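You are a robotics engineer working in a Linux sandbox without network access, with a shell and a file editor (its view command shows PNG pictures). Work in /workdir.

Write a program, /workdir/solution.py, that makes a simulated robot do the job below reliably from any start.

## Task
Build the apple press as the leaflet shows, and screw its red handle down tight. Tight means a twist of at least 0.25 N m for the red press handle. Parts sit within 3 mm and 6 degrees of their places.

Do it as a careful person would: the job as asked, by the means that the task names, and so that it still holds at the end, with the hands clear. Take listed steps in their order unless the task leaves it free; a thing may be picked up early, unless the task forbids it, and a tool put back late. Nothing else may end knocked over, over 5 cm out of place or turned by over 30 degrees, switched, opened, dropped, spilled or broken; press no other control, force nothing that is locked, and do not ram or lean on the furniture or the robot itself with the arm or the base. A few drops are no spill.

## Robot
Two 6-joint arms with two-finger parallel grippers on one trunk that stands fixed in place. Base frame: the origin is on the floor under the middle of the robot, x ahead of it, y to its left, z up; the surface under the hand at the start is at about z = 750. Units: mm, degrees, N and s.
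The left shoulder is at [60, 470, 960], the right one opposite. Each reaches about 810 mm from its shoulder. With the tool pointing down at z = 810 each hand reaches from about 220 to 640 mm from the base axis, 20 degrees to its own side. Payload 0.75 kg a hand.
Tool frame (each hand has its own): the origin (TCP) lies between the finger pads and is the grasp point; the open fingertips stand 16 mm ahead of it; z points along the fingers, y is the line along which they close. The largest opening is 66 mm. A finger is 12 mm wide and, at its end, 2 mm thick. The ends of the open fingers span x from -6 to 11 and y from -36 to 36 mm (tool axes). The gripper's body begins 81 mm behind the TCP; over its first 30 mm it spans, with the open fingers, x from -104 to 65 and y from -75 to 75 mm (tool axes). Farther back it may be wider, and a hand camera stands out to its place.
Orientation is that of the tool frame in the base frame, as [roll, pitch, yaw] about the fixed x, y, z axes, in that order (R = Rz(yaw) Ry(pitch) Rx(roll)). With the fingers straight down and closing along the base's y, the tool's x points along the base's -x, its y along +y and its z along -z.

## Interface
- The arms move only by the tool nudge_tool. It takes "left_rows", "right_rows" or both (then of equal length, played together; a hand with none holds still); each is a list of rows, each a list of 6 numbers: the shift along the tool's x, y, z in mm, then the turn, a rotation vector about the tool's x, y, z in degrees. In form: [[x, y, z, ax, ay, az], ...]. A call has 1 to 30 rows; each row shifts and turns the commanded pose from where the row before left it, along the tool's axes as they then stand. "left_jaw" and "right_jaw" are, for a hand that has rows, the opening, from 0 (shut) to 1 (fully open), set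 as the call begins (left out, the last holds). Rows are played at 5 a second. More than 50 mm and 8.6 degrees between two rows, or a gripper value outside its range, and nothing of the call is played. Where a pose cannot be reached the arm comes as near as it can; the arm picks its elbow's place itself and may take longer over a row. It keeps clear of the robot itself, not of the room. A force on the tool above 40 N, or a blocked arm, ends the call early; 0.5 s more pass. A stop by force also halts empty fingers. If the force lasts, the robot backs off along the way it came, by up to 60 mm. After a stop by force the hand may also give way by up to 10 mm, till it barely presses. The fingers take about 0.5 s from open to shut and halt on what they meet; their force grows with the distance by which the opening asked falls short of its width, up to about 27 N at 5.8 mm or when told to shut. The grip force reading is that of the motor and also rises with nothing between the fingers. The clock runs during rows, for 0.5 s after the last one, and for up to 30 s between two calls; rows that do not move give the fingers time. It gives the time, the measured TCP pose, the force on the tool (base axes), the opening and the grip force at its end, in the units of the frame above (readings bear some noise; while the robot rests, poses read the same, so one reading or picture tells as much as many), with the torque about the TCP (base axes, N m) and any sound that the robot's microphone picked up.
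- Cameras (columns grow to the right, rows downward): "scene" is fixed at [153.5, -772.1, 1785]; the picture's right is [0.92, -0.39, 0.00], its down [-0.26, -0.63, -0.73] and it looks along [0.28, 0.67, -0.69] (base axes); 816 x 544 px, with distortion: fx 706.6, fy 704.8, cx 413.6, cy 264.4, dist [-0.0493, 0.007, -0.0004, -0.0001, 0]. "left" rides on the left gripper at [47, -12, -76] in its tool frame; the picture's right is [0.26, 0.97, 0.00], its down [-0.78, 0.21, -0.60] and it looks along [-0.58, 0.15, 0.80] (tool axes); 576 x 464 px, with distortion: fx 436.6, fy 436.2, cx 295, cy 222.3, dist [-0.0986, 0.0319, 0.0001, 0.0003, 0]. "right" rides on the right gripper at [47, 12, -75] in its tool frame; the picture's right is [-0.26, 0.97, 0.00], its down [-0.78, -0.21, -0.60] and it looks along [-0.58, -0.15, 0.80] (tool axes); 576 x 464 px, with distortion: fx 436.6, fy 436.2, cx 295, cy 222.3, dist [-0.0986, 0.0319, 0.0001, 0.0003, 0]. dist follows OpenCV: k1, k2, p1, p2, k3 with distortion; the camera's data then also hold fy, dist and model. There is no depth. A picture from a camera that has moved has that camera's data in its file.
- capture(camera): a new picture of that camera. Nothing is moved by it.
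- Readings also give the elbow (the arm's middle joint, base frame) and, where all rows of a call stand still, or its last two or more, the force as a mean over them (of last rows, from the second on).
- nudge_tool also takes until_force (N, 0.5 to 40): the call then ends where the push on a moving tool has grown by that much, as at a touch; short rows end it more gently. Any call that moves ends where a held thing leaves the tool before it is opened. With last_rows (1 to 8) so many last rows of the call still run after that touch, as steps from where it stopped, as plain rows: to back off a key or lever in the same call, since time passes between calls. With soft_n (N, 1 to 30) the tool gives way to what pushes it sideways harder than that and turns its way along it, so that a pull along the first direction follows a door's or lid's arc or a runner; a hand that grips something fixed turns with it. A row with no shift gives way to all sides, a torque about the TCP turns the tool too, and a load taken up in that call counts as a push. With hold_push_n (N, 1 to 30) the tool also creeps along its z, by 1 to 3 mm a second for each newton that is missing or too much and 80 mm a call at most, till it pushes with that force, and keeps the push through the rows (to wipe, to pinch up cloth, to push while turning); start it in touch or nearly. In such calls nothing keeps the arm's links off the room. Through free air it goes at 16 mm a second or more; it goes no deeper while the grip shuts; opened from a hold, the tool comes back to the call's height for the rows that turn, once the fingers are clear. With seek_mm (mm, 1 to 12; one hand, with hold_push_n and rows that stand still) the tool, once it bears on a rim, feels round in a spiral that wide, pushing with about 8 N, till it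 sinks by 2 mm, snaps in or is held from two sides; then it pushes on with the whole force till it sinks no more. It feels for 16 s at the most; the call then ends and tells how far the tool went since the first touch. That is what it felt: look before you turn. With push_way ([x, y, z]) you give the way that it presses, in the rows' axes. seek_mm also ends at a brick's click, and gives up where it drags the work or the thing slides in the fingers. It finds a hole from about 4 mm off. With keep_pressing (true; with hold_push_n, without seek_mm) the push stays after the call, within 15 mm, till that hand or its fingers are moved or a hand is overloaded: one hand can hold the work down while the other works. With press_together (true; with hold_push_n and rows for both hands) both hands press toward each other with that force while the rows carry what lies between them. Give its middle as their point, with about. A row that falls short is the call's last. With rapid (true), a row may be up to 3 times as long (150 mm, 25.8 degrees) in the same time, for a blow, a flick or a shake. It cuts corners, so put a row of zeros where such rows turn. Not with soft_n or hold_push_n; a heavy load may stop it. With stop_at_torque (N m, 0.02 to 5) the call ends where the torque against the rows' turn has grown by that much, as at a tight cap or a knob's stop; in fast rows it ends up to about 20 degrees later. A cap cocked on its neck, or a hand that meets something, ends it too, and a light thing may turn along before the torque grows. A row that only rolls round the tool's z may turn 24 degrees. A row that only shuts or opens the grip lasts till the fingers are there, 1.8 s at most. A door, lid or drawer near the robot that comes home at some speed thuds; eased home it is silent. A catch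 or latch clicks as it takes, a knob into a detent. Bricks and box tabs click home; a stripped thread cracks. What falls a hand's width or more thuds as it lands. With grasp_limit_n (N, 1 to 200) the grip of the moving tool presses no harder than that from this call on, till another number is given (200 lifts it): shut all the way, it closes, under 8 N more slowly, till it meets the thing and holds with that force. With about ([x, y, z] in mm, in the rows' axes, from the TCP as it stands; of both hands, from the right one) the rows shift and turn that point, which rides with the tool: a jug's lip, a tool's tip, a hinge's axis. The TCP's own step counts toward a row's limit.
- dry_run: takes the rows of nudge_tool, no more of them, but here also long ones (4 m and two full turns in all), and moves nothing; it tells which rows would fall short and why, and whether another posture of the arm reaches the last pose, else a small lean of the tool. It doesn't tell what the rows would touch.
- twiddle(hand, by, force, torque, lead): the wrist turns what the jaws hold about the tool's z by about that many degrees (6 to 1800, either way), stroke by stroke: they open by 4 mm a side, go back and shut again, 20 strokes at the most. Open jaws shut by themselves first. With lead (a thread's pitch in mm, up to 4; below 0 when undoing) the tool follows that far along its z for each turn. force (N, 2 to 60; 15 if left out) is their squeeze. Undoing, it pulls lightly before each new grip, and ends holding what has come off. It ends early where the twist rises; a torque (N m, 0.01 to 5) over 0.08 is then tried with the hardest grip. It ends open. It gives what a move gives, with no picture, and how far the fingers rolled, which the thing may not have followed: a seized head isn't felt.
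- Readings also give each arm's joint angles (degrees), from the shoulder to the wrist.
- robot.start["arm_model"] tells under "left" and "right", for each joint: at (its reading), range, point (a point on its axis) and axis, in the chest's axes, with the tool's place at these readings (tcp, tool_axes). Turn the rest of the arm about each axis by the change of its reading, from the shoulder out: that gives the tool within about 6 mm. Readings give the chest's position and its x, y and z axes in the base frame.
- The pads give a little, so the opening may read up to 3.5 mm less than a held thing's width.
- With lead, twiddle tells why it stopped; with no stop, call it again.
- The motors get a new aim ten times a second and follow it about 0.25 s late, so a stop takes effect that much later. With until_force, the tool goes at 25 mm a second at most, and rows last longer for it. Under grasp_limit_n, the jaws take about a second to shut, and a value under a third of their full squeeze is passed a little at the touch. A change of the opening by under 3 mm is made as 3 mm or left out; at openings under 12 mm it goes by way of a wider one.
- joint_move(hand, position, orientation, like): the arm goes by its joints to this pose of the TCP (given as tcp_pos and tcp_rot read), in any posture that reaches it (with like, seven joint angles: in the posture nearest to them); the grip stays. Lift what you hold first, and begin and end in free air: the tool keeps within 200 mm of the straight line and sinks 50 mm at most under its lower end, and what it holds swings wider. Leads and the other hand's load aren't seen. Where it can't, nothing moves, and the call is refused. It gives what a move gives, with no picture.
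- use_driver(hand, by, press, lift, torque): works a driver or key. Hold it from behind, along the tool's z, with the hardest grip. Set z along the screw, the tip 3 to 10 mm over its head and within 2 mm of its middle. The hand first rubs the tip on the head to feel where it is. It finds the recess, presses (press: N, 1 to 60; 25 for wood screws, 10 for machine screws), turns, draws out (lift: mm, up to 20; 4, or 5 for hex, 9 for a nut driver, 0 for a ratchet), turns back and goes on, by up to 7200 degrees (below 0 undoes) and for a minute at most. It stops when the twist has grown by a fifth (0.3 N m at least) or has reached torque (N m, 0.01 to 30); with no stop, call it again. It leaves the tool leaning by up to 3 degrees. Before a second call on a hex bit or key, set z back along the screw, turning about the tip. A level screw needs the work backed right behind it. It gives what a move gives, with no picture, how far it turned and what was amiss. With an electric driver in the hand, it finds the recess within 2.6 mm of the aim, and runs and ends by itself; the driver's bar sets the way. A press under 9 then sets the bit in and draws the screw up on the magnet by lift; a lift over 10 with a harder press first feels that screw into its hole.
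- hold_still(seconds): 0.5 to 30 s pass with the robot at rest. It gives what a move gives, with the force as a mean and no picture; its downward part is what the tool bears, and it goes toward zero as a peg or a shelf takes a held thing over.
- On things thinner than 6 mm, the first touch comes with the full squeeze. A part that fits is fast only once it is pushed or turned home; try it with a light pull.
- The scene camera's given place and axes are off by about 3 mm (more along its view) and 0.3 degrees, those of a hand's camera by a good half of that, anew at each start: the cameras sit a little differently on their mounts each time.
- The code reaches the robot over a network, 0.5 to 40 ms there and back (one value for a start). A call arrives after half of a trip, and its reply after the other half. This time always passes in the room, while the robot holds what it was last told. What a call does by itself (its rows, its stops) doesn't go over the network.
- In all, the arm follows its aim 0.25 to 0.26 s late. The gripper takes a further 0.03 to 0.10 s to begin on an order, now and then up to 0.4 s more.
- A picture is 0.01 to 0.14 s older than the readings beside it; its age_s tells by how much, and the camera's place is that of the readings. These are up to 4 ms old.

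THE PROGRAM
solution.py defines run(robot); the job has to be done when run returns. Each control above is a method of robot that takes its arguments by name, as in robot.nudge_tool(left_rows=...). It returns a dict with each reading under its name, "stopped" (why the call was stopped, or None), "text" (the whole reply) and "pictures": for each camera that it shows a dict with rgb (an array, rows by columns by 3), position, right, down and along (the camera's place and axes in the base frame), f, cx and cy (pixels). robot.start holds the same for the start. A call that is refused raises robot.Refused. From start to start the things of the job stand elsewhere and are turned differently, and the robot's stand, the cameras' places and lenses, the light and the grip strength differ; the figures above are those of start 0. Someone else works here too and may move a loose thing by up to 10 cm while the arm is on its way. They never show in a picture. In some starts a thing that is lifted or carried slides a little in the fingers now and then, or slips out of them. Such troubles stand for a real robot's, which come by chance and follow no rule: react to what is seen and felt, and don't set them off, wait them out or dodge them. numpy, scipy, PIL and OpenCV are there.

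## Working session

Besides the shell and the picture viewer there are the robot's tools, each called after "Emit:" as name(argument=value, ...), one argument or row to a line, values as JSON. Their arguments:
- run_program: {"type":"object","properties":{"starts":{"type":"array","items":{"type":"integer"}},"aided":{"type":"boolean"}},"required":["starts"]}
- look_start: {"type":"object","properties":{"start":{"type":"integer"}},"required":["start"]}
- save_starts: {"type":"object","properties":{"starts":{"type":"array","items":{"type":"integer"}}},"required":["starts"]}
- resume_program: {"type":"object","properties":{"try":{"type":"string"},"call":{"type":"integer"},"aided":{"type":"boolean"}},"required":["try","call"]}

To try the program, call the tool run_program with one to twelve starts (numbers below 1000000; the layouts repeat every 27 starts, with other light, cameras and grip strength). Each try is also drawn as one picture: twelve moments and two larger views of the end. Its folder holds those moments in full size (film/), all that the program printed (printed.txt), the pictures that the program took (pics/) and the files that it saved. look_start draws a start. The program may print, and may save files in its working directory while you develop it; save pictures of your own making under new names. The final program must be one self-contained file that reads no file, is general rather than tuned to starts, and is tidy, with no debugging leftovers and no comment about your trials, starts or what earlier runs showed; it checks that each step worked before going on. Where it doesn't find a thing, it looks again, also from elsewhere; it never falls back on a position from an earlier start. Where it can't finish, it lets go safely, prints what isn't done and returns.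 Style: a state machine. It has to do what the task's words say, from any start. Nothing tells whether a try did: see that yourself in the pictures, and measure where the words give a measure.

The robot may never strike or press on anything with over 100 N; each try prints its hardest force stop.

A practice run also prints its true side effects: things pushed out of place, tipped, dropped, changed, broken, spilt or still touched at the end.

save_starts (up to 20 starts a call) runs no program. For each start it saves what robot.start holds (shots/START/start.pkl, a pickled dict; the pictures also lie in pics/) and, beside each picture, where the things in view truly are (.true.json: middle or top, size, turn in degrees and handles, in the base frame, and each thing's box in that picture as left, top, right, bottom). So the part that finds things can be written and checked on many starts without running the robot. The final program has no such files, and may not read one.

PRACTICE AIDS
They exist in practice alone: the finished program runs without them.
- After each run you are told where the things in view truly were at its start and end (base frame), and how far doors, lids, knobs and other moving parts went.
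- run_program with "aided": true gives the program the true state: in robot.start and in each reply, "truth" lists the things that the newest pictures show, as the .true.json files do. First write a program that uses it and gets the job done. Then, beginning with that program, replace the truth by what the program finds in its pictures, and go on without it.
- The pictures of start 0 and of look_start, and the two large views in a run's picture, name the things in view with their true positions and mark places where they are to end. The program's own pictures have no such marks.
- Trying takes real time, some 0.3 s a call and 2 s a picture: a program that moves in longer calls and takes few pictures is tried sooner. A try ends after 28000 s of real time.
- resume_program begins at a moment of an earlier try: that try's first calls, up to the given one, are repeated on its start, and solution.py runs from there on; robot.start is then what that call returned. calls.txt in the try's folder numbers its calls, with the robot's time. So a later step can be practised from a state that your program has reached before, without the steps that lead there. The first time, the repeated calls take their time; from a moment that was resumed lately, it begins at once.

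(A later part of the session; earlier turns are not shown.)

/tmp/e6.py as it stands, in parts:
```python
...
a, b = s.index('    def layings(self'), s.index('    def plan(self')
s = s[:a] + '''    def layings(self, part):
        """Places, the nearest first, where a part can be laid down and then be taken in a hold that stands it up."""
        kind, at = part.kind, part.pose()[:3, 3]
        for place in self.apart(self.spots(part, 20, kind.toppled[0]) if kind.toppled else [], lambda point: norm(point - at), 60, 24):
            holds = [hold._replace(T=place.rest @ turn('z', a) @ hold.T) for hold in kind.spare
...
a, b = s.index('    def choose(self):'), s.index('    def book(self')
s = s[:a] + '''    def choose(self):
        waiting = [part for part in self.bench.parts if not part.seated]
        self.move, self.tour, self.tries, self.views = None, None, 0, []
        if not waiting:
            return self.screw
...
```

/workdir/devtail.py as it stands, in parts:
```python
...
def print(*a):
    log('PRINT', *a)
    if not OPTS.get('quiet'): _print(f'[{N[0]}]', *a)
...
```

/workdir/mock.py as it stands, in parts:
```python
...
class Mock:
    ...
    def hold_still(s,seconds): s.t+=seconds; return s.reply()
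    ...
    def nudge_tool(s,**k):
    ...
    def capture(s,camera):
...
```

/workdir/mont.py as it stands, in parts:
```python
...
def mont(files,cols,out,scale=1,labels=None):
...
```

```bash
cd /workdir && d=$(ls -d runs/031*124*); echo $d; ls $d; sed -n '822,842p' $d/calls.txt | cut -c1-420; cat $d/printed.txt | head -20
```

```text
runs/031_start124
calls.txt
film
film.png
pics
printed.txt
solution.py
822 1228.5 s joint_move
823 1229.6 s hold_still
824 1229.6 s capture
825 1231.0 s nudge_tool
826 1232.5 s nudge_tool
827 1233.9 s nudge_tool
828 1235.0 s nudge_tool
829 1237.0 s nudge_tool
830 1240.7 s nudge_tool
831 1244.2 s joint_move
832 1245.2 s hold_still
833 1245.2 s capture
834 1246.9 s nudge_tool
835 1248.4 s nudge_tool
836 1249.3 s nudge_tool
837 1250.7 s nudge_tool
838 1253.1 s nudge_tool
839 1254.1 s hold_still
840 1254.1 s capture
841 1258.3 s joint_move
842 1259.5 s joint_move
check: the handle is not in its place
search: the handle is not found
search: the handle is not found
search: the handle is not found
search: the handle is not found
search: the handle is not found
search: too many tries at the handle
Not in place: handle.
The handle is not screwed tight.
```

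```bash
cd /workdir && cat src/b_parts.py; cat build.py; cat devtail.py
```

```text
# ---------------------------------------------------------------- the kit (z = 0 under each part)

TABLE, MAT = 750.0, 12.0
SPINDLE, COLLAR = 170.6, 62.3
SLOTS = [turn('z', 30 * k) @ shift(52.0) for k in range(12)]
HOLES = [shift(55 * i - 27.5, 45 * j - 112.5) for j in range(6) for i in range(2)]
RACK, HOOP, BAR = 18.0, 19.3, 23.2
HOOP_OVER = shift(z=HOOP) @ turn('x', 180)
SEATS = {'pan': 30.0, 'floor': 34.0, 'stave': 34.0, 'hoop': 107.5, 'piston': 64.0, 'washer': 146.0,
         'handle': 166.0}
SCREWED, PITCH = 156.0, 1.75


def mat_shape():
    low, high = rectangle(340, 846, -MAT), rectangle(340, 846, 0)
    return Shape(12).solid(low, high).loop(high)


def stand_shape():
    foot, top = rectangle(162, 162, 0.8, 25.2), rectangle(155.7, 155.7, 11.2, 22.7)
    low, high = rectangle(18.2, 18.2, 30), rectangle(18.2, 18.2, 57.3)
    shape = Shape().solid(foot, top).loop(foot).loop(top).drum(66.3, 11.2, 30, 58.3)
    shape.solid(low, high, rectangle(11, 11, COLLAR)).loop(low).loop(high).sides(low, high)
    return shape.rod(5.8, COLLAR, 5.8, SPINDLE - 2.2).rod(5.8, SPINDLE - 2.2, 3.85, SPINDLE).rim(3.85, SPINDLE)


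def rack_shape():
    top = rectangle(84.2, 269.2, RACK, 12.2)
    shape = Shape().solid(rectangle(84.2, 269.2, 0, 12.2), top).loop(top)
    for hole in HOLES:
        shape.loop(apply(hole, rectangle(11.5, 23.6, RACK)))
    return shape


def stave_shape(shape=None, T=np.eye(4)):
    foot, low, high, top = (apply(T, rectangle(*r)) for r in ((4.6, 16.6, 0), (8, 20, 2.2), (8, 20, 87.8), (4.6, 16.6, 90)))
    return (shape or Shape(3)).solid(foot, low, high, top).loop(foot).loop(low).loop(high).loop(top).sides(low, high)


def full_rack_shape():
    shape = rack_shape()
    for hole in HOLES:
        stave_shape(shape, hole)
    return shape


def pan_shape():
    shape = Shape().ring(80, 76.3, 3.6, 20).solid(circle(80, 0), circle(80, 3.6)).loop(rectangle(18.6, 18.6, 3.6))
    lower = np.abs(np.hypot(*shape.points[:, :2].T) - 80) < 0.1
    shape.points[lower & (shape.points[:, 2] < 4), 2] = 0
    for y in (-11.2, -9.7, 9.7, 11.2):
        shape.line((80, y, 19), (107.5, y, 19))
    return shape.solid(box(79, 107.5, -11.2, 11.2, 4, 19))


def floor_shape():
    shape = Shape(3).drum(65.7, 0, 16).drum(17.4, 16, 30).loop(rectangle(18.6, 18.6, 30))
    for slot in SLOTS:
        shape.loop(apply(slot, rectangle(10.65, 22.7, 16)))
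    return shape


def piston_shape():
    return Shape(3).solid(circle(40.3, 0), circle(42, 1.7)).drum(42, 1.7, 8).drum(12.75, 8, 82).rim(6.35, 82)


def handle_shape():
    dome = [circle(14.45 * np.cos(a * RAD), 28.2 + 3.5 * np.sin(a * RAD)) for a in (-30, 0, 30, 55, 75)]
    ends = [rectangle(w, w, way * x, w / 2 - 2) for way in (1, -1) for w, x in ((12, 46), (9.7, 48.8), (4.8, 50))]
    bar = apply(shift(z=BAR) @ turn('y', 90), np.vstack(ends))
    return Shape(2.5).rim(14.4, 0).rod(14.4, 0, 14.4, 28.2).blob(*dome).blob(bar)


# A way to hold a part: the tool's pose in the part's frame, the width between the fingers,
# how good it is, and how high over its place the part has to be let go: where the fingers find
# no room lower down, or where a part that is held by its rim would wedge on the collar.
Hold = namedtuple('Hold', 'T width merit drop')


def grips(width, lowest, leans, across=0.0, merit=0.0, drop=0.0):
    """Holds from above. The fingers close along the part's x axis, turned by across, and reach down to lowest."""
    found = []
    for lean, roll in itertools.product(leans, (0, 180)):
        T = turn('z', across + 90) @ turn('y', 180 + lean) @ turn('z', roll) @ shift(-2.5, 0, -8)
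        tips = apply(T, [[-6, 0, 16], [11, 0, 16]])
        found.append(Hold(shift(z=lowest - tips[:, 2].min()) @ T, width, merit - 0.03 * abs(lean), drop))
    return found


def wall_grips(r, bore, top, lowest, leans, drop=0.0):
    """Holds on a round wall; the inner finger spans a chord of it, till its pad gives."""
    found = []
    flanks = np.linspace([[-5, 0, 16], [10, 0, 16]], [[-9, 0, -48], [24, 0, -48]], 64).reshape(-1, 3)
    for hold in grips(r - bore, lowest, leans, drop=drop):
        inside = apply(hold.T, flanks)
        ends = np.percentile(inside[inside[:, 2] < top, 1], (0, 100))
        chord = np.sqrt(bore ** 2 - (np.ptp(ends) / 2) ** 2)
        width = round(r - (2 * bore + chord) / 3)
        found.append(hold._replace(T=shift((r + chord) / 2, -ends.mean()) @ hold.T, width=width))
    return found


def lying_grips(width, depth, across):
    """Holds on a stave that lies on its side; the finger tips stop just short of the side on which it lies."""
    found = []
    for z, lean, roll in itertools.product((78, 64, 45), (42, 50, 58, 74, 90), (0, 180)):
        T = turn('y', 180 + lean) @ turn('z', roll)
        tips = apply(T, [[-6, 0, 16], [11, 0, 16]])
        T = turn('z', across + 90) @ shift(1.2 - depth / 2 - tips[:, 0].min(), 0, z - tips[:, 2].mean()) @ T
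        found.append(Hold(T, width, 0.0, 0.0))
    return found


def hoop_grips(leans, frames=(np.eye(4),)):
    return [hold._replace(T=F @ hold.T) for F in frames for hold in wall_grips(61.8, 43.2, HOOP, 3, leans)]


def bar_grips():
    """Holds on one end of the handle's bar, from all round it."""
    return [Hold(shift(33, 0, BAR) @ turn('x', side) @ turn('y', 180 + lean) @ turn('z', roll) @ shift(-2.5, 0, -10),
                 12, -0.03 * abs(lean), 0.0)
            for side, lean, roll in itertools.product(range(0, 360, 45), (0, 25, -25), (0, 180))]


def laid(shape, T):
    """The pose in which a shape, turned by T, lies on z = 0 with its middle over the origin."""
    return shift(*-apply(T, shape.middle * UP)[:2], -apply(T, shape.corners)[:, 2].min()) @ T


class Kind:
    """A kind of part: its shape, its colour at some points inside it, and how it can be held.

    spare holds are for a part that lies awkwardly; toppled are the turns in which it can lie without standing.
    """

    def __init__(self, shape, colour, core, period, kg=0.0, holds=(), sides=15, spare=(), toppled=()):
        self.shape, self.colour, self.core = shape, colour, np.array(core, float)
        self.period, self.kg, self.holds, self.sides = period, kg, holds, sides
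        self.spare, self.toppled = list(spare), [laid(shape, T) for T in toppled]
        eyes = np.array([[900.0, 0, 50], [0, 900, 50], [0, 1, 900]])
        self.skin = spread_out(np.vstack([shape.corners] + [shape.outline(eye)[0] for eye in eyes]), 110)
        self.gyration = np.sqrt(self.skin.var(axis=0).sum() - self.skin.var(axis=0))

    def resembles(self, other):
        low, high = np.maximum(self.colour, other.colour)[::2], np.minimum(self.colour, other.colour)[1::2]
        return (high - low).min() > 0.05


# Colours are ranges of log(red / green) and log(green / blue).
MAT_HUE = np.array([-0.155, -0.12])
GREY, BLUE, GREEN = (-0.1, 0.09, -0.09, 0.1), (-0.7, -0.08, -0.6, -0.06), (-1.2, -0.1, 0.05, 1.0)
WOOD, BRASS, RED = (0.09, 0.6, 0.12, 0.9), (0.0, 0.55, 0.42, 3.0), (0.5, 3.0, -0.4, 0.45)
LEANS = (0, 12, 22, 32, 42, 52, -12, -22, -32, -42, -52)
ROUND = 0

KINDS = {
    'mat': Kind(mat_shape(), BLUE, [(x, y, 0) for x in (-155, 0, 155) for y in np.linspace(-408, 408, 9)], 180),
    'stand': Kind(stand_shape(), GREEN, np.vstack([circle(40, 27, 8), rectangle(120, 120, 9)]), 90),
    'rack': Kind(rack_shape(), BLUE, [], 180),
    'full rack': Kind(full_rack_shape(), WOOD, [apply(T, (0, 0, z)) for T in HOLES for z in (45, 75)], 180),
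    'pan': Kind(pan_shape(), GREY, np.vstack([circle(30, 4, 6), circle(60, 4, 10)]), 360, 0.15,
                wall_grips(80, 76.3, 20, 6, LEANS + (62, -62), drop=25)),
    'floor': Kind(floor_shape(), GREY, np.vstack([circle(30, 16, 6), circle(60, 12, 10)]), 90, 0.15,
                  grips(34.8, 17.5, (46, 52, 58, -46, -52, -58))),
    'stave': Kind(stave_shape(), WOOD, [(0, y, z) for y in (-5, 5) for z in range(5, 90, 10)], 180, 0.01,
                  grips(8, 68, LEANS) + grips(20, 77.5, LEANS, across=90, merit=-2.5, drop=10), 180,
                  lying_grips(20, 8, 90) + lying_grips(8, 20, 0) + lying_grips(8, 12, 0),
                  [turn('y', 90), turn('y', 90) @ turn('z', 90)]),
    'hoop': Kind(Shape().ring(61.8, 43.2, 0, HOOP), GREY, circle(52.5, 19, 16), ROUND, 0.15,
                 hoop_grips(LEANS + (62, -62)), 15, hoop_grips((54, 64, -54, -64), (np.eye(4), HOOP_OVER)),
                 [turn('y', 90)]),
    'piston': Kind(piston_shape(), GREEN, np.vstack([circle(30, 8, 8), [(0, 0, z) for z in (30, 50, 70)]]), ROUND, 0.19,
                   grips(25.7, 60, LEANS + (62, -62)), 15, grips(25.7, 52, (62, 72, 90, 110)), [turn('y', 111.6)]),
    'washer': Kind(Shape(2).drum(16, 0, 10).rim(7.4, 10), BRASS, circle(11.5, 8, 8), ROUND, 0.04,
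                   grips(32, 1.5, LEANS, drop=13), toppled=[turn('y', 90)]),
    'handle': Kind(handle_shape(), RED, [(x, 0, 23) for x in (-42, -30, -18, 0, 18, 30, 42)] + [(0, 0, 10)], 180, 0.04,
                   grips(28.8, 6, LEANS, across=90), 180, bar_grips(), [turn('y', 90) @ turn('z', 90), turn('y', 175)]),
}
END_FOR_END = {'stave': [shift(z=90) @ turn('x', 180)], 'washer': [shift(z=10) @ turn('x', 180)]}
"""python3 build.py [dev [KEY=VALUE ...]]: joins src/*.py into solution.py"""
import glob,sys
s=''.join(open(f).read() for f in sorted(glob.glob('/workdir/src/*.py')))
if len(sys.argv)>1:
    opts=dict(a.split('=',1) for a in sys.argv[2:])
    s+=f'\n\nOPTS = {opts!r}\n'+open('/workdir/devtail.py').read()
open('/workdir/solution.py','w').write(s)
compile(s,'solution.py','exec'); print(len(s.splitlines()),'lines')
# ======== development tail: logging, overlays, checkpoints
import pickle, os, time, traceback
np.set_printoptions(suppress=True, precision=2, linewidth=170)
LOGF = None
N = [0]
OVER = {}
def log(*a):
    LOGF.write(f'[{N[0]}] ' + ' '.join(str(x) for x in a) + '\n'); LOGF.flush()
_print = print
def print(*a):
    log('PRINT', *a)
    if not OPTS.get('quiet'): _print(f'[{N[0]}]', *a)
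class Proxy:
    def __init__(s, r, start): s.r = r; s.start = start; s.Refused = r.Refused; s.last = start; s.truth = None
    def __getattr__(s, k):
        def f(**a):
            N[0] += 1
            try: rep = getattr(s.r, k)(**a)
            except s.Refused as e:
                N[0] -= 1; log('REFUSED', k, e); raise
            if k == 'capture':
                rep['pictures'][a['camera']]['n'] = N[0]
                if rep.get('truth'): s.truth = rep['truth']
            else:
                s.last = rep
                extra = {x: v for x, v in rep.items() if not x.startswith(('left_', 'right_', 'chest')) and x not in ('t', 'text', 'stopped', 'pictures', 'truth') and 'joints allow' not in x and 'stop' not in x}
                if rep['stopped'] or extra: log('REPLY', k, rep['stopped'], extra)
            return rep
        return f
_pinit = Picture.__init__
def pinit(s, data):
    _pinit(s, data); s.n = data.get('n', 0)
Picture.__init__ = pinit
def overlay(picture, camera, fit):
    key = f'{picture.n:04d}_{camera.name}'
    if key not in OVER:
        OVER.clear(); OVER[key] = []
    c = fit.contour
    if len(c) and fit.count:
        OVER[key].append(np.c_[c.pixels, fit.weight].astype(np.float32))
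        pickle.dump(OVER[key], open(f'ov_{key}.pkl', 'wb'))
_measure = Bench.measure
def measure(s, picture, camera, thing, *a, **k):
    sd = np.sqrt(np.diag(s.prior(camera, thing)[2]))
    fit = _measure(s, picture, camera, thing, *a, **k)
    overlay(picture, camera, fit)
    if fit.count: log(f'  see {camera.name[0]} {thing.name} n{fit.count} s{fit.score:.2f} u{fit.surprise:.0f} d{norm(fit.T[:3,3]):.0f}', 'OK' if fit.good else 'BAD', 'off', fit.off.round(1), 'sd', sd.round(1))
    else: log(f'  see {camera.name[0]} {thing.name} nothing')
    return fit
Bench.measure = measure
_adopt = Bench.adopt
def adopt(s, picture, camera, thing, fit):
    _adopt(s, picture, camera, thing, fit); overlay(picture, camera, fit); W = thing.pose()
    log(f'  found {camera.name[0]} {thing.name} n{fit.count} s{fit.score:.2f}', W[:3, 3].round(1), f'yaw {yaw_of(W):.1f} tilt {tilt_of(W):.1f}')
Bench.adopt = adopt
_glide = Arm.glide
def glide(s, *t, **k):
    r = _glide(s, *t, **k); d = twist(inv(t[-1]) @ s.pose()); R = t[-1][:3, :3]
    log(f'  glide {s.side[0]} miss', (R @ d[:3]).round(1), (R @ d[3:]).round(1), f"push{k['push']}" if k.get('push') else '', 'F', np.round(s.robot.last[s.side + '_wrist_force']).astype(int), f'w{s.opening}')
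    return r
Arm.glide = glide
_swing = Arm.leg
def swing(s, q, *a):
    r = _swing(s, q, *a); log(f'  swing {s.side[0]}', q.round(0), 'miss', (s.q - q).round(1), f'w{s.opening}'); return r
Arm.leg = swing
_follow = Arm.follow
DROPS = {}
def follow(s, path):
    name = s.held.name; DROPS[name] = DROPS.get(name, 0) + 1; T = tool_at(s.side, path)[:, :3, 3]
    log(f'  follow {s.side[0]} {name} n{len(path)} from', s.pose()[:3, 3].round(0), 'to', T[-1].round(0), f'zmax {T[:,2].max():.0f} xmin {T[:,0].min():.0f}')
    rng = DROPS.setdefault('rng', np.random.default_rng(int(abs(s.robot.start['left_tcp_pos'][0] * 1000)) + int(OPTS.get('seed', 0))))
    odds = dict(x.split(':') for x in OPTS.get('drop', 'x:0').split(','))
    if len(path) > 3 and rng.random() < float(odds.get(name, 0)) and DROPS.get('did' + name, 0) < (3 if name == 'stave' else 1):
        DROPS['did' + name] = DROPS.get('did' + name, 0) + 1; k = int(rng.random() ** 1.5 * (len(path) - 2)) + 1
        s.anchor(); orders, _ = s.orders(path); s.play(orders[:k]); s.anchor(); log('  FORCED DROP', name, s.held.pose()[:3, 3].round(0))
        s.play(orders[k:k + 2], **{s.side + '_jaw': min(1, (s.opening + 12) / WIDEST)}); raise Trouble('forced drop')
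    _follow(s, path)
Arm.follow = follow
_lane = Bench.lane
def lane(s, arm, goal):
    r = _lane(s, arm, goal)
    if r is None: log('  NO LANE')
    return r
Bench.lane = lane
_track = Bench.track
def track(s, picture, camera, thing, *a, **k):
    T = thing.T; fit = _track(s, picture, camera, thing, *a, **k); d = twist(inv(T) @ thing.T)
    if norm(d[:3]) > 4 or norm(d[3:5]) > 5: log('  shifted', thing.name, d.round(1))
    return fit
Bench.track = track
_roll = Arm.roll
def roll(s, F, a, c, **k):
    r = _roll(s, F, a, c, **k); log(f'  roll {a:.0f} {c:.0f} twist {r:.2f}'); return r
Arm.roll = roll
_jaws = Arm.jaws
def jaws(s, o):
    _jaws(s, o); log(f'  jaws {s.side[0]} {o:.1f} -> {s.opening}')
Arm.jaws = jaws
def nodes(b): return b.belief.nodes
def save(job, state):
    b = job.bench; ns = nodes(b)
    ref = lambda x: None if x is None else ns.index(x)
    d = dict(P=b.belief.P, state=state.__name__, n=N[0], casts=b.casts, last={k: v for k, v in b.robot.last.items() if k != 'pictures'},
             job={k: v for k, v in vars(job).items() if isinstance(v, (int, float, str, dict)) or k in ('views',)}, nodes=[], part=ref(job.part))
    for x in ns:
        if isinstance(x, Arm): d['nodes'].append(dict(errors=x.errors, read=x.read, order=x.order, lagv=vars(x.lag), strained=x.strained))
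        else: d['nodes'].append(dict(parent=ref(x.parent), T=x.T, seated=x.seated, near=x.near))
    pickle.dump(d, open(f'cp_{N[0]:04d}.pkl', 'wb'))
def load(job, d):
    b = job.bench; ns = nodes(b); b.belief.P = d['P']; b.casts = d['casts']; vars(job).update(d['job'])
    for x, v in zip(ns, d['nodes']):
        vars(x).update(v)
        if 'lagv' in v: vars(x.lag).update(v['lagv'])
        if not isinstance(x, Arm): x.parent = None if v['parent'] is None else ns[v['parent']]
    if d.get('part'): job.part = ns[d['part']]
    b.take(d['last']); b.robot.last = d['last']
class Done(BaseException): pass
def step(s, state):
    b = s.bench; name = state.__name__
    if name in ('choose', 'search', 'inspect') and (name == 'choose' or s.tries) and not any(a.held for a in b.arms): save(s, state)
    seated = sum(p.seated for p in b.parts)
    if name == 'choose' and seated >= int(OPTS.get('stop', 99)) or name == OPTS.get('until') or s.troubles > int(OPTS.get('troubles', 999)) or N[0] > int(OPTS.get('calls', 1500)): raise Done
    if name == 'withdraw' and 'lenient' in OPTS and s.part and not s.part.seated and s.part.name not in ('pan', 'floor'): print('SKIP', s.part.name); s.part.seated = True; return s.choose
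    t = time.process_time(); log(f'== {name} seated {seated} t {b.robot.last["t"]}')
    try: nxt = state()
    except (Trouble, b.robot.Refused): raise
    except Exception: log('BUG', traceback.format_exc()); _print('BUG', traceback.format_exc()[-500:]); raise
    if name == 'redirect': log(f'  onward final {s.move.place.final} rest {tilt_of(s.move.place.rest):.0f} to', s.move.place.pose()[:3,3].round(0))
    if name == 'plan' and nxt == s.approach:
        m = s.move; log(f'  move {m.arm.side} {m.part.name} at {m.part.pose()[:3,3].round(0)} w{m.width} lean {180-tilt_of(m.grasp):.0f} merit {m.merit:.1f} final {m.place.final} rest {tilt_of(m.place.rest):.0f} to {m.place.pose()[:3,3].round(0)}', m.pick_posture.round(0), m.place_posture.round(0))
    if name == 'stroke': T = inv(b.stand.pose()) @ b.handle.pose(); log(f'  handle z {T[2,3]:.1f} yaw {yaw_of(T):.0f}')
    if name == 'lower': log(f'  height {s.height():.1f}')
    if name == 'check' and s.move: log('  placed', twist(s.move.place.offset(s.move.part)).round(1))
    if name == 'calibrate':
        for a in b.arms: log(a.side, a.errors[0], np.sqrt(np.diag(b.belief.P)[a.rows[:6]]), twist(inv(MOUNTS[a.side]) @ a.camera.T))
    if time.process_time() - t > 5: log(f'  cpu {time.process_time() - t:.0f}')
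    return nxt
Job.step = step
Job.troubles = 0
_jrun = Job.run
def jrun(s, state):
    while state:
        try: state = s.step(state)
        except Exception as trouble:
            print(f'{state.__name__}: {trouble}'); s.troubles += 1; s.tries += 1
            state = s.recover if s.tries < TRIES else s.give_up if s.tries < TRIES + 4 else None
    _jrun(s, None)
Job.run = jrun
def run(robot):
    global LOGF
    LOGF = open('log.txt', 'w'); t0 = time.time()
    if 'resume' in OPTS:
        folder, n = OPTS['resume'].split(':'); N[0] = int(n)
        start = pickle.load(open(f'/workdir/runs/{folder}/start.pkl', 'rb'))
    else: start = robot.start
    pickle.dump(start, open('start.pkl', 'wb'))
    job = Job(Proxy(robot, start)); state = job.survey
    if 'resume' in OPTS:
        d = pickle.load(open(f'/workdir/runs/{folder}/cp_{int(n):04d}.pkl', 'rb')); load(job, d); state = getattr(job, d['state'])
    try:
        if 'hook' in OPTS:
            g = dict(globals(), job=job, b=job.bench, robot=job.bench.robot); exec(open('/workdir/' + OPTS['hook']).read(), g)
        else: job.run(state)
    except Done: pass
    except Exception: _print(traceback.format_exc()[-1500:])
    _print('seated', sum(p.seated for p in job.bench.parts), 'troubles', job.troubles, 'real', round(time.time() - t0), 'cpu', round(time.process_time()))
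    LOGF.close()
```

```bash
cd /workdir && cat > solution.py <<'EOF'
import json
import numpy as np


def show(robot, label, cameras=('right', 'scene')):
    for camera in cameras:
        reply = robot.capture(camera=camera)
        for thing in reply.get('truth') or []:
            text = json.dumps(thing)
            if any(word in text[:60] for word in ('handle', 'washer', 'base', 'hoop', 'piston')):
                print(label, camera, text[:260])


def brief(label, reply):
    print(label, {key: reply[key] for key in ('left_tcp_pos', 'left_tcp_rot', 'left_gripper_width', 'left_wrist_force', 'stopped')})


def run(robot):
    reply = robot.hold_still(seconds=0.5)
    brief('held', reply)
    show(robot, 'held', ('right', 'scene', 'left'))
    width = reply['left_gripper_width']
    brief('open', robot.nudge_tool(left_rows=[[0] * 6] * 2, left_jaw=(width + 5.5) / 66))
    show(robot, 'open', ('right',))
    brief('back', robot.nudge_tool(left_rows=[[0, 0, -5.6, 0, 0, 0]] * 8))
    show(robot, 'back', ('right',))
EOF
```

```text
(no output)
```

Emit:
resume_program(
  try="031_start124",
  call=835,
  aided=true,
)

```text
start 124: the program ran to its end; ended at 1253 s after 8 calls; force stops 0; side effects: none; picture: runs/032_start124/film.png
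truly, at the start (base frame, mm): steel juice pan middle [544.0, 280.0, 772.0], turned -90.0 degrees; black slotted floor middle [388.0, 492.0, 777.0], turned -126.0 degrees; beech stave middle [363.0, -72.0, 807.0], turned 0.0 degrees; beech stave middle [363.0, -117.0, 807.0], turned 0.0 degrees; beech stave middle [363.0, -162.0, 807.0], turned 0.0 degrees; beech stave middle [363.0, -207.0, 807.0], turned 0.0 degrees; beech stave middle [363.0, -252.0, 807.0], turned 0.0 degrees; beech stave middle [363.0, -297.0, 807.0], turned 0.0 degrees; beech stave middle [418.0, -72.0, 807.0], turned 0.0 degrees; beech stave middle [418.0, -117.0, 807.0], turned 0.0 degrees; beech stave middle [418.0, -162.0, 807.0], turned 0.0 degrees; beech stave middle [418.0, -207.0, 807.0], turned 0.0 degrees; beech stave middle [418.0, -252.0, 807.0], turned 0.0 degrees; beech stave middle [418.0, -297.0, 807.0], turned 0.0 degrees; steel hoop middle [515.0, -91.0, 771.0], turned -76.0 degrees; green press piston middle [566.0, -338.0, 803.0], turned -27.0 degrees
truly, at the end (base frame, mm): steel juice pan middle [519.0, 80.0, 802.0], turned -91.0 degrees; black slotted floor middle [533.0, 80.0, 811.0], turned -180.0 degrees; beech stave middle [580.0, 54.0, 841.0], turned -30.0 degrees; beech stave middle [587.0, 80.0, 841.0], turned 0.0 degrees; beech stave middle [580.0, 107.0, 841.0], turned 30.0 degrees; beech stave middle [508.0, 124.0, 841.0], turned 120.0 degrees; beech stave middle [533.0, 132.0, 841.0], turned 90.0 degrees; beech stave middle [561.0, 125.0, 841.0], turned 60.0 degrees; beech stave middle [561.0, 35.0, 841.0], turned -60.0 degrees; beech stave middle [535.0, 28.0, 841.0], turned 90.0 degrees; beech stave middle [490.0, 106.0, 841.0], turned -30.0 degrees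; beech stave middle [483.0, 80.0, 841.0], turned 0.0 degrees; beech stave middle [490.0, 54.0, 841.0], turned 30.0 degrees; beech stave middle [508.0, 36.0, 841.0], turned 60.0 degrees; steel hoop middle [538.0, 80.0, 880.0], turned -75.0 degrees; green press piston middle [532.0, 80.0, 867.0], turned 1.0 degrees
held {'left_tcp_pos': [530.9, 82.9, 954.5], 'left_tcp_rot': [-178.6, 20.6, 164.5], 'left_gripper_width': 28.7, 'left_wrist_force': [2.4, -1.5, -2.4], 'stopped': None}
held right {"name": "steel hoop", "centre": [534.0, 81.0, 879.0], "size": [124.0, 124.0, 19.0], "yaw": -75.0, "tilt": 0, "foot_top_z": [870.0, 889.0]}
held right {"name": "green press piston", "centre": [534.0, 80.0, 867.0], "size": [84.0, 84.0, 82.0], "yaw": 0.0, "tilt": 0, "foot_top_z": [826.0, 908.0]}
held scene {"name": "steel hoop", "centre": [534.0, 81.0, 879.0], "size": [124.0, 124.0, 19.0], "yaw": -75.0, "tilt": 0, "foot_top_z": [870.0, 889.0]}
held scene {"name": "green press piston", "centre": [534.0, 80.0, 867.0], "size": [84.0, 84.0, 82.0], "yaw": 0.0, "tilt": 0, "foot_top_z": [826.0, 908.0]}
held left {"name": "steel hoop", "centre": [534.0, 81.0, 879.0], "size": [124.0, 124.0, 19.0], "yaw": -75.0, "tilt": 0, "foot_top_z": [870.0, 889.0]}
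held left {"name": "green press piston", "centre": [534.0, 80.0, 867.0], "size": [84.0, 84.0, 82.0], "yaw": 0.0, "tilt": 0, "foot_top_z": [826.0, 908.0]}
open {'left_tcp_pos': [529.1, 81.1, 954.5], 'left_tcp_rot': [-178.5, 20.6, 164.5], 'left_gripper_width': 34.6, 'left_wrist_force': [3.7, -3.3, -0.8], 'stopped': None}
open right {"name": "steel hoop", "centre": [538.0, 80.0, 880.0], "size": [124.0, 124.0, 19.0], "yaw": -75.0, "tilt": 1, "foot_top_z": [870.0, 890.0]}
open right {"name": "green press piston", "centre": [532.0, 80.0, 867.0], "size": [84.0, 84.0, 82.0], "yaw": 1.0, "tilt": 0, "foot_top_z": [826.0, 908.0]}
back {'left_tcp_pos': [514.9, 88.5, 987.8], 'left_tcp_rot': [-178.9, 19.8, 164.6], 'left_gripper_width': 34.6, 'left_wrist_force': [0.8, -1.3, -2.7], 'stopped': None}
back right {"name": "steel hoop", "centre": [538.0, 80.0, 880.0], "size": [124.0, 124.0, 19.0], "yaw": -75.0, "tilt": 1, "foot_top_z": [870.0, 890.0]}
back right {"name": "green press piston", "centre": [532.0, 80.0, 867.0], "size": [84.0, 84.0, 82.0], "yaw": 1.0, "tilt": 0, "foot_top_z": [826.0, 908.0]}
```

```bash
cd /workdir && python3 build.py && cmp solution.py bak/final_a.py; ls runs/032_start124/pics | tail -20; cat mont.py
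```

```text
2565 lines
897_right.json
897_right.png
898_scene.json
898_scene.png
899_left.json
899_left.png
901_right.json
901_right.png
903_right.json
903_right.png
import sys,cv2,numpy as np
def mont(files,cols,out,scale=1,labels=None):
    ims=[]
    for i,f in enumerate(files):
        im=cv2.imread(f) if isinstance(f,str) else f.copy()
        if scale!=1: im=cv2.resize(im,None,fx=scale,fy=scale,interpolation=cv2.INTER_AREA if scale<1 else cv2.INTER_CUBIC)
        if labels: cv2.putText(im,str(labels[i]),(4,16),0,0.55,(0,255,255),2)
        ims.append(im)
    h=max(i.shape[0] for i in ims); w=max(i.shape[1] for i in ims)
    rows=(len(ims)+cols-1)//cols
    M=np.zeros((rows*h,cols*w,3),np.uint8)
    for k,im in enumerate(ims):
        M[k//cols*h:k//cols*h+im.shape[0],k%cols*w:k%cols*w+im.shape[1]]=im
    cv2.imwrite(out,M)
```

```bash
cd /workdir && python3 - <<'EOF'
from mont import mont
d='runs/032_start124/pics/'
fs=['runs/031_start124/pics/891_right.png',d+'897_right.png',d+'899_left.png',d+'901_right.png',d+'903_right.png','runs/031_start124/pics/899_right.png']
import os
fs=[f for f in fs if os.path.exists(f)]
mont(fs,3,'v/a.png',1,[f[5:8]+f[-14:] for f in fs])
print(fs)
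EOF
```

```text
['runs/031_start124/pics/891_right.png', 'runs/032_start124/pics/897_right.png', 'runs/032_start124/pics/899_left.png', 'runs/032_start124/pics/901_right.png', 'runs/032_start124/pics/903_right.png', 'runs/031_start124/pics/899_right.png']
```

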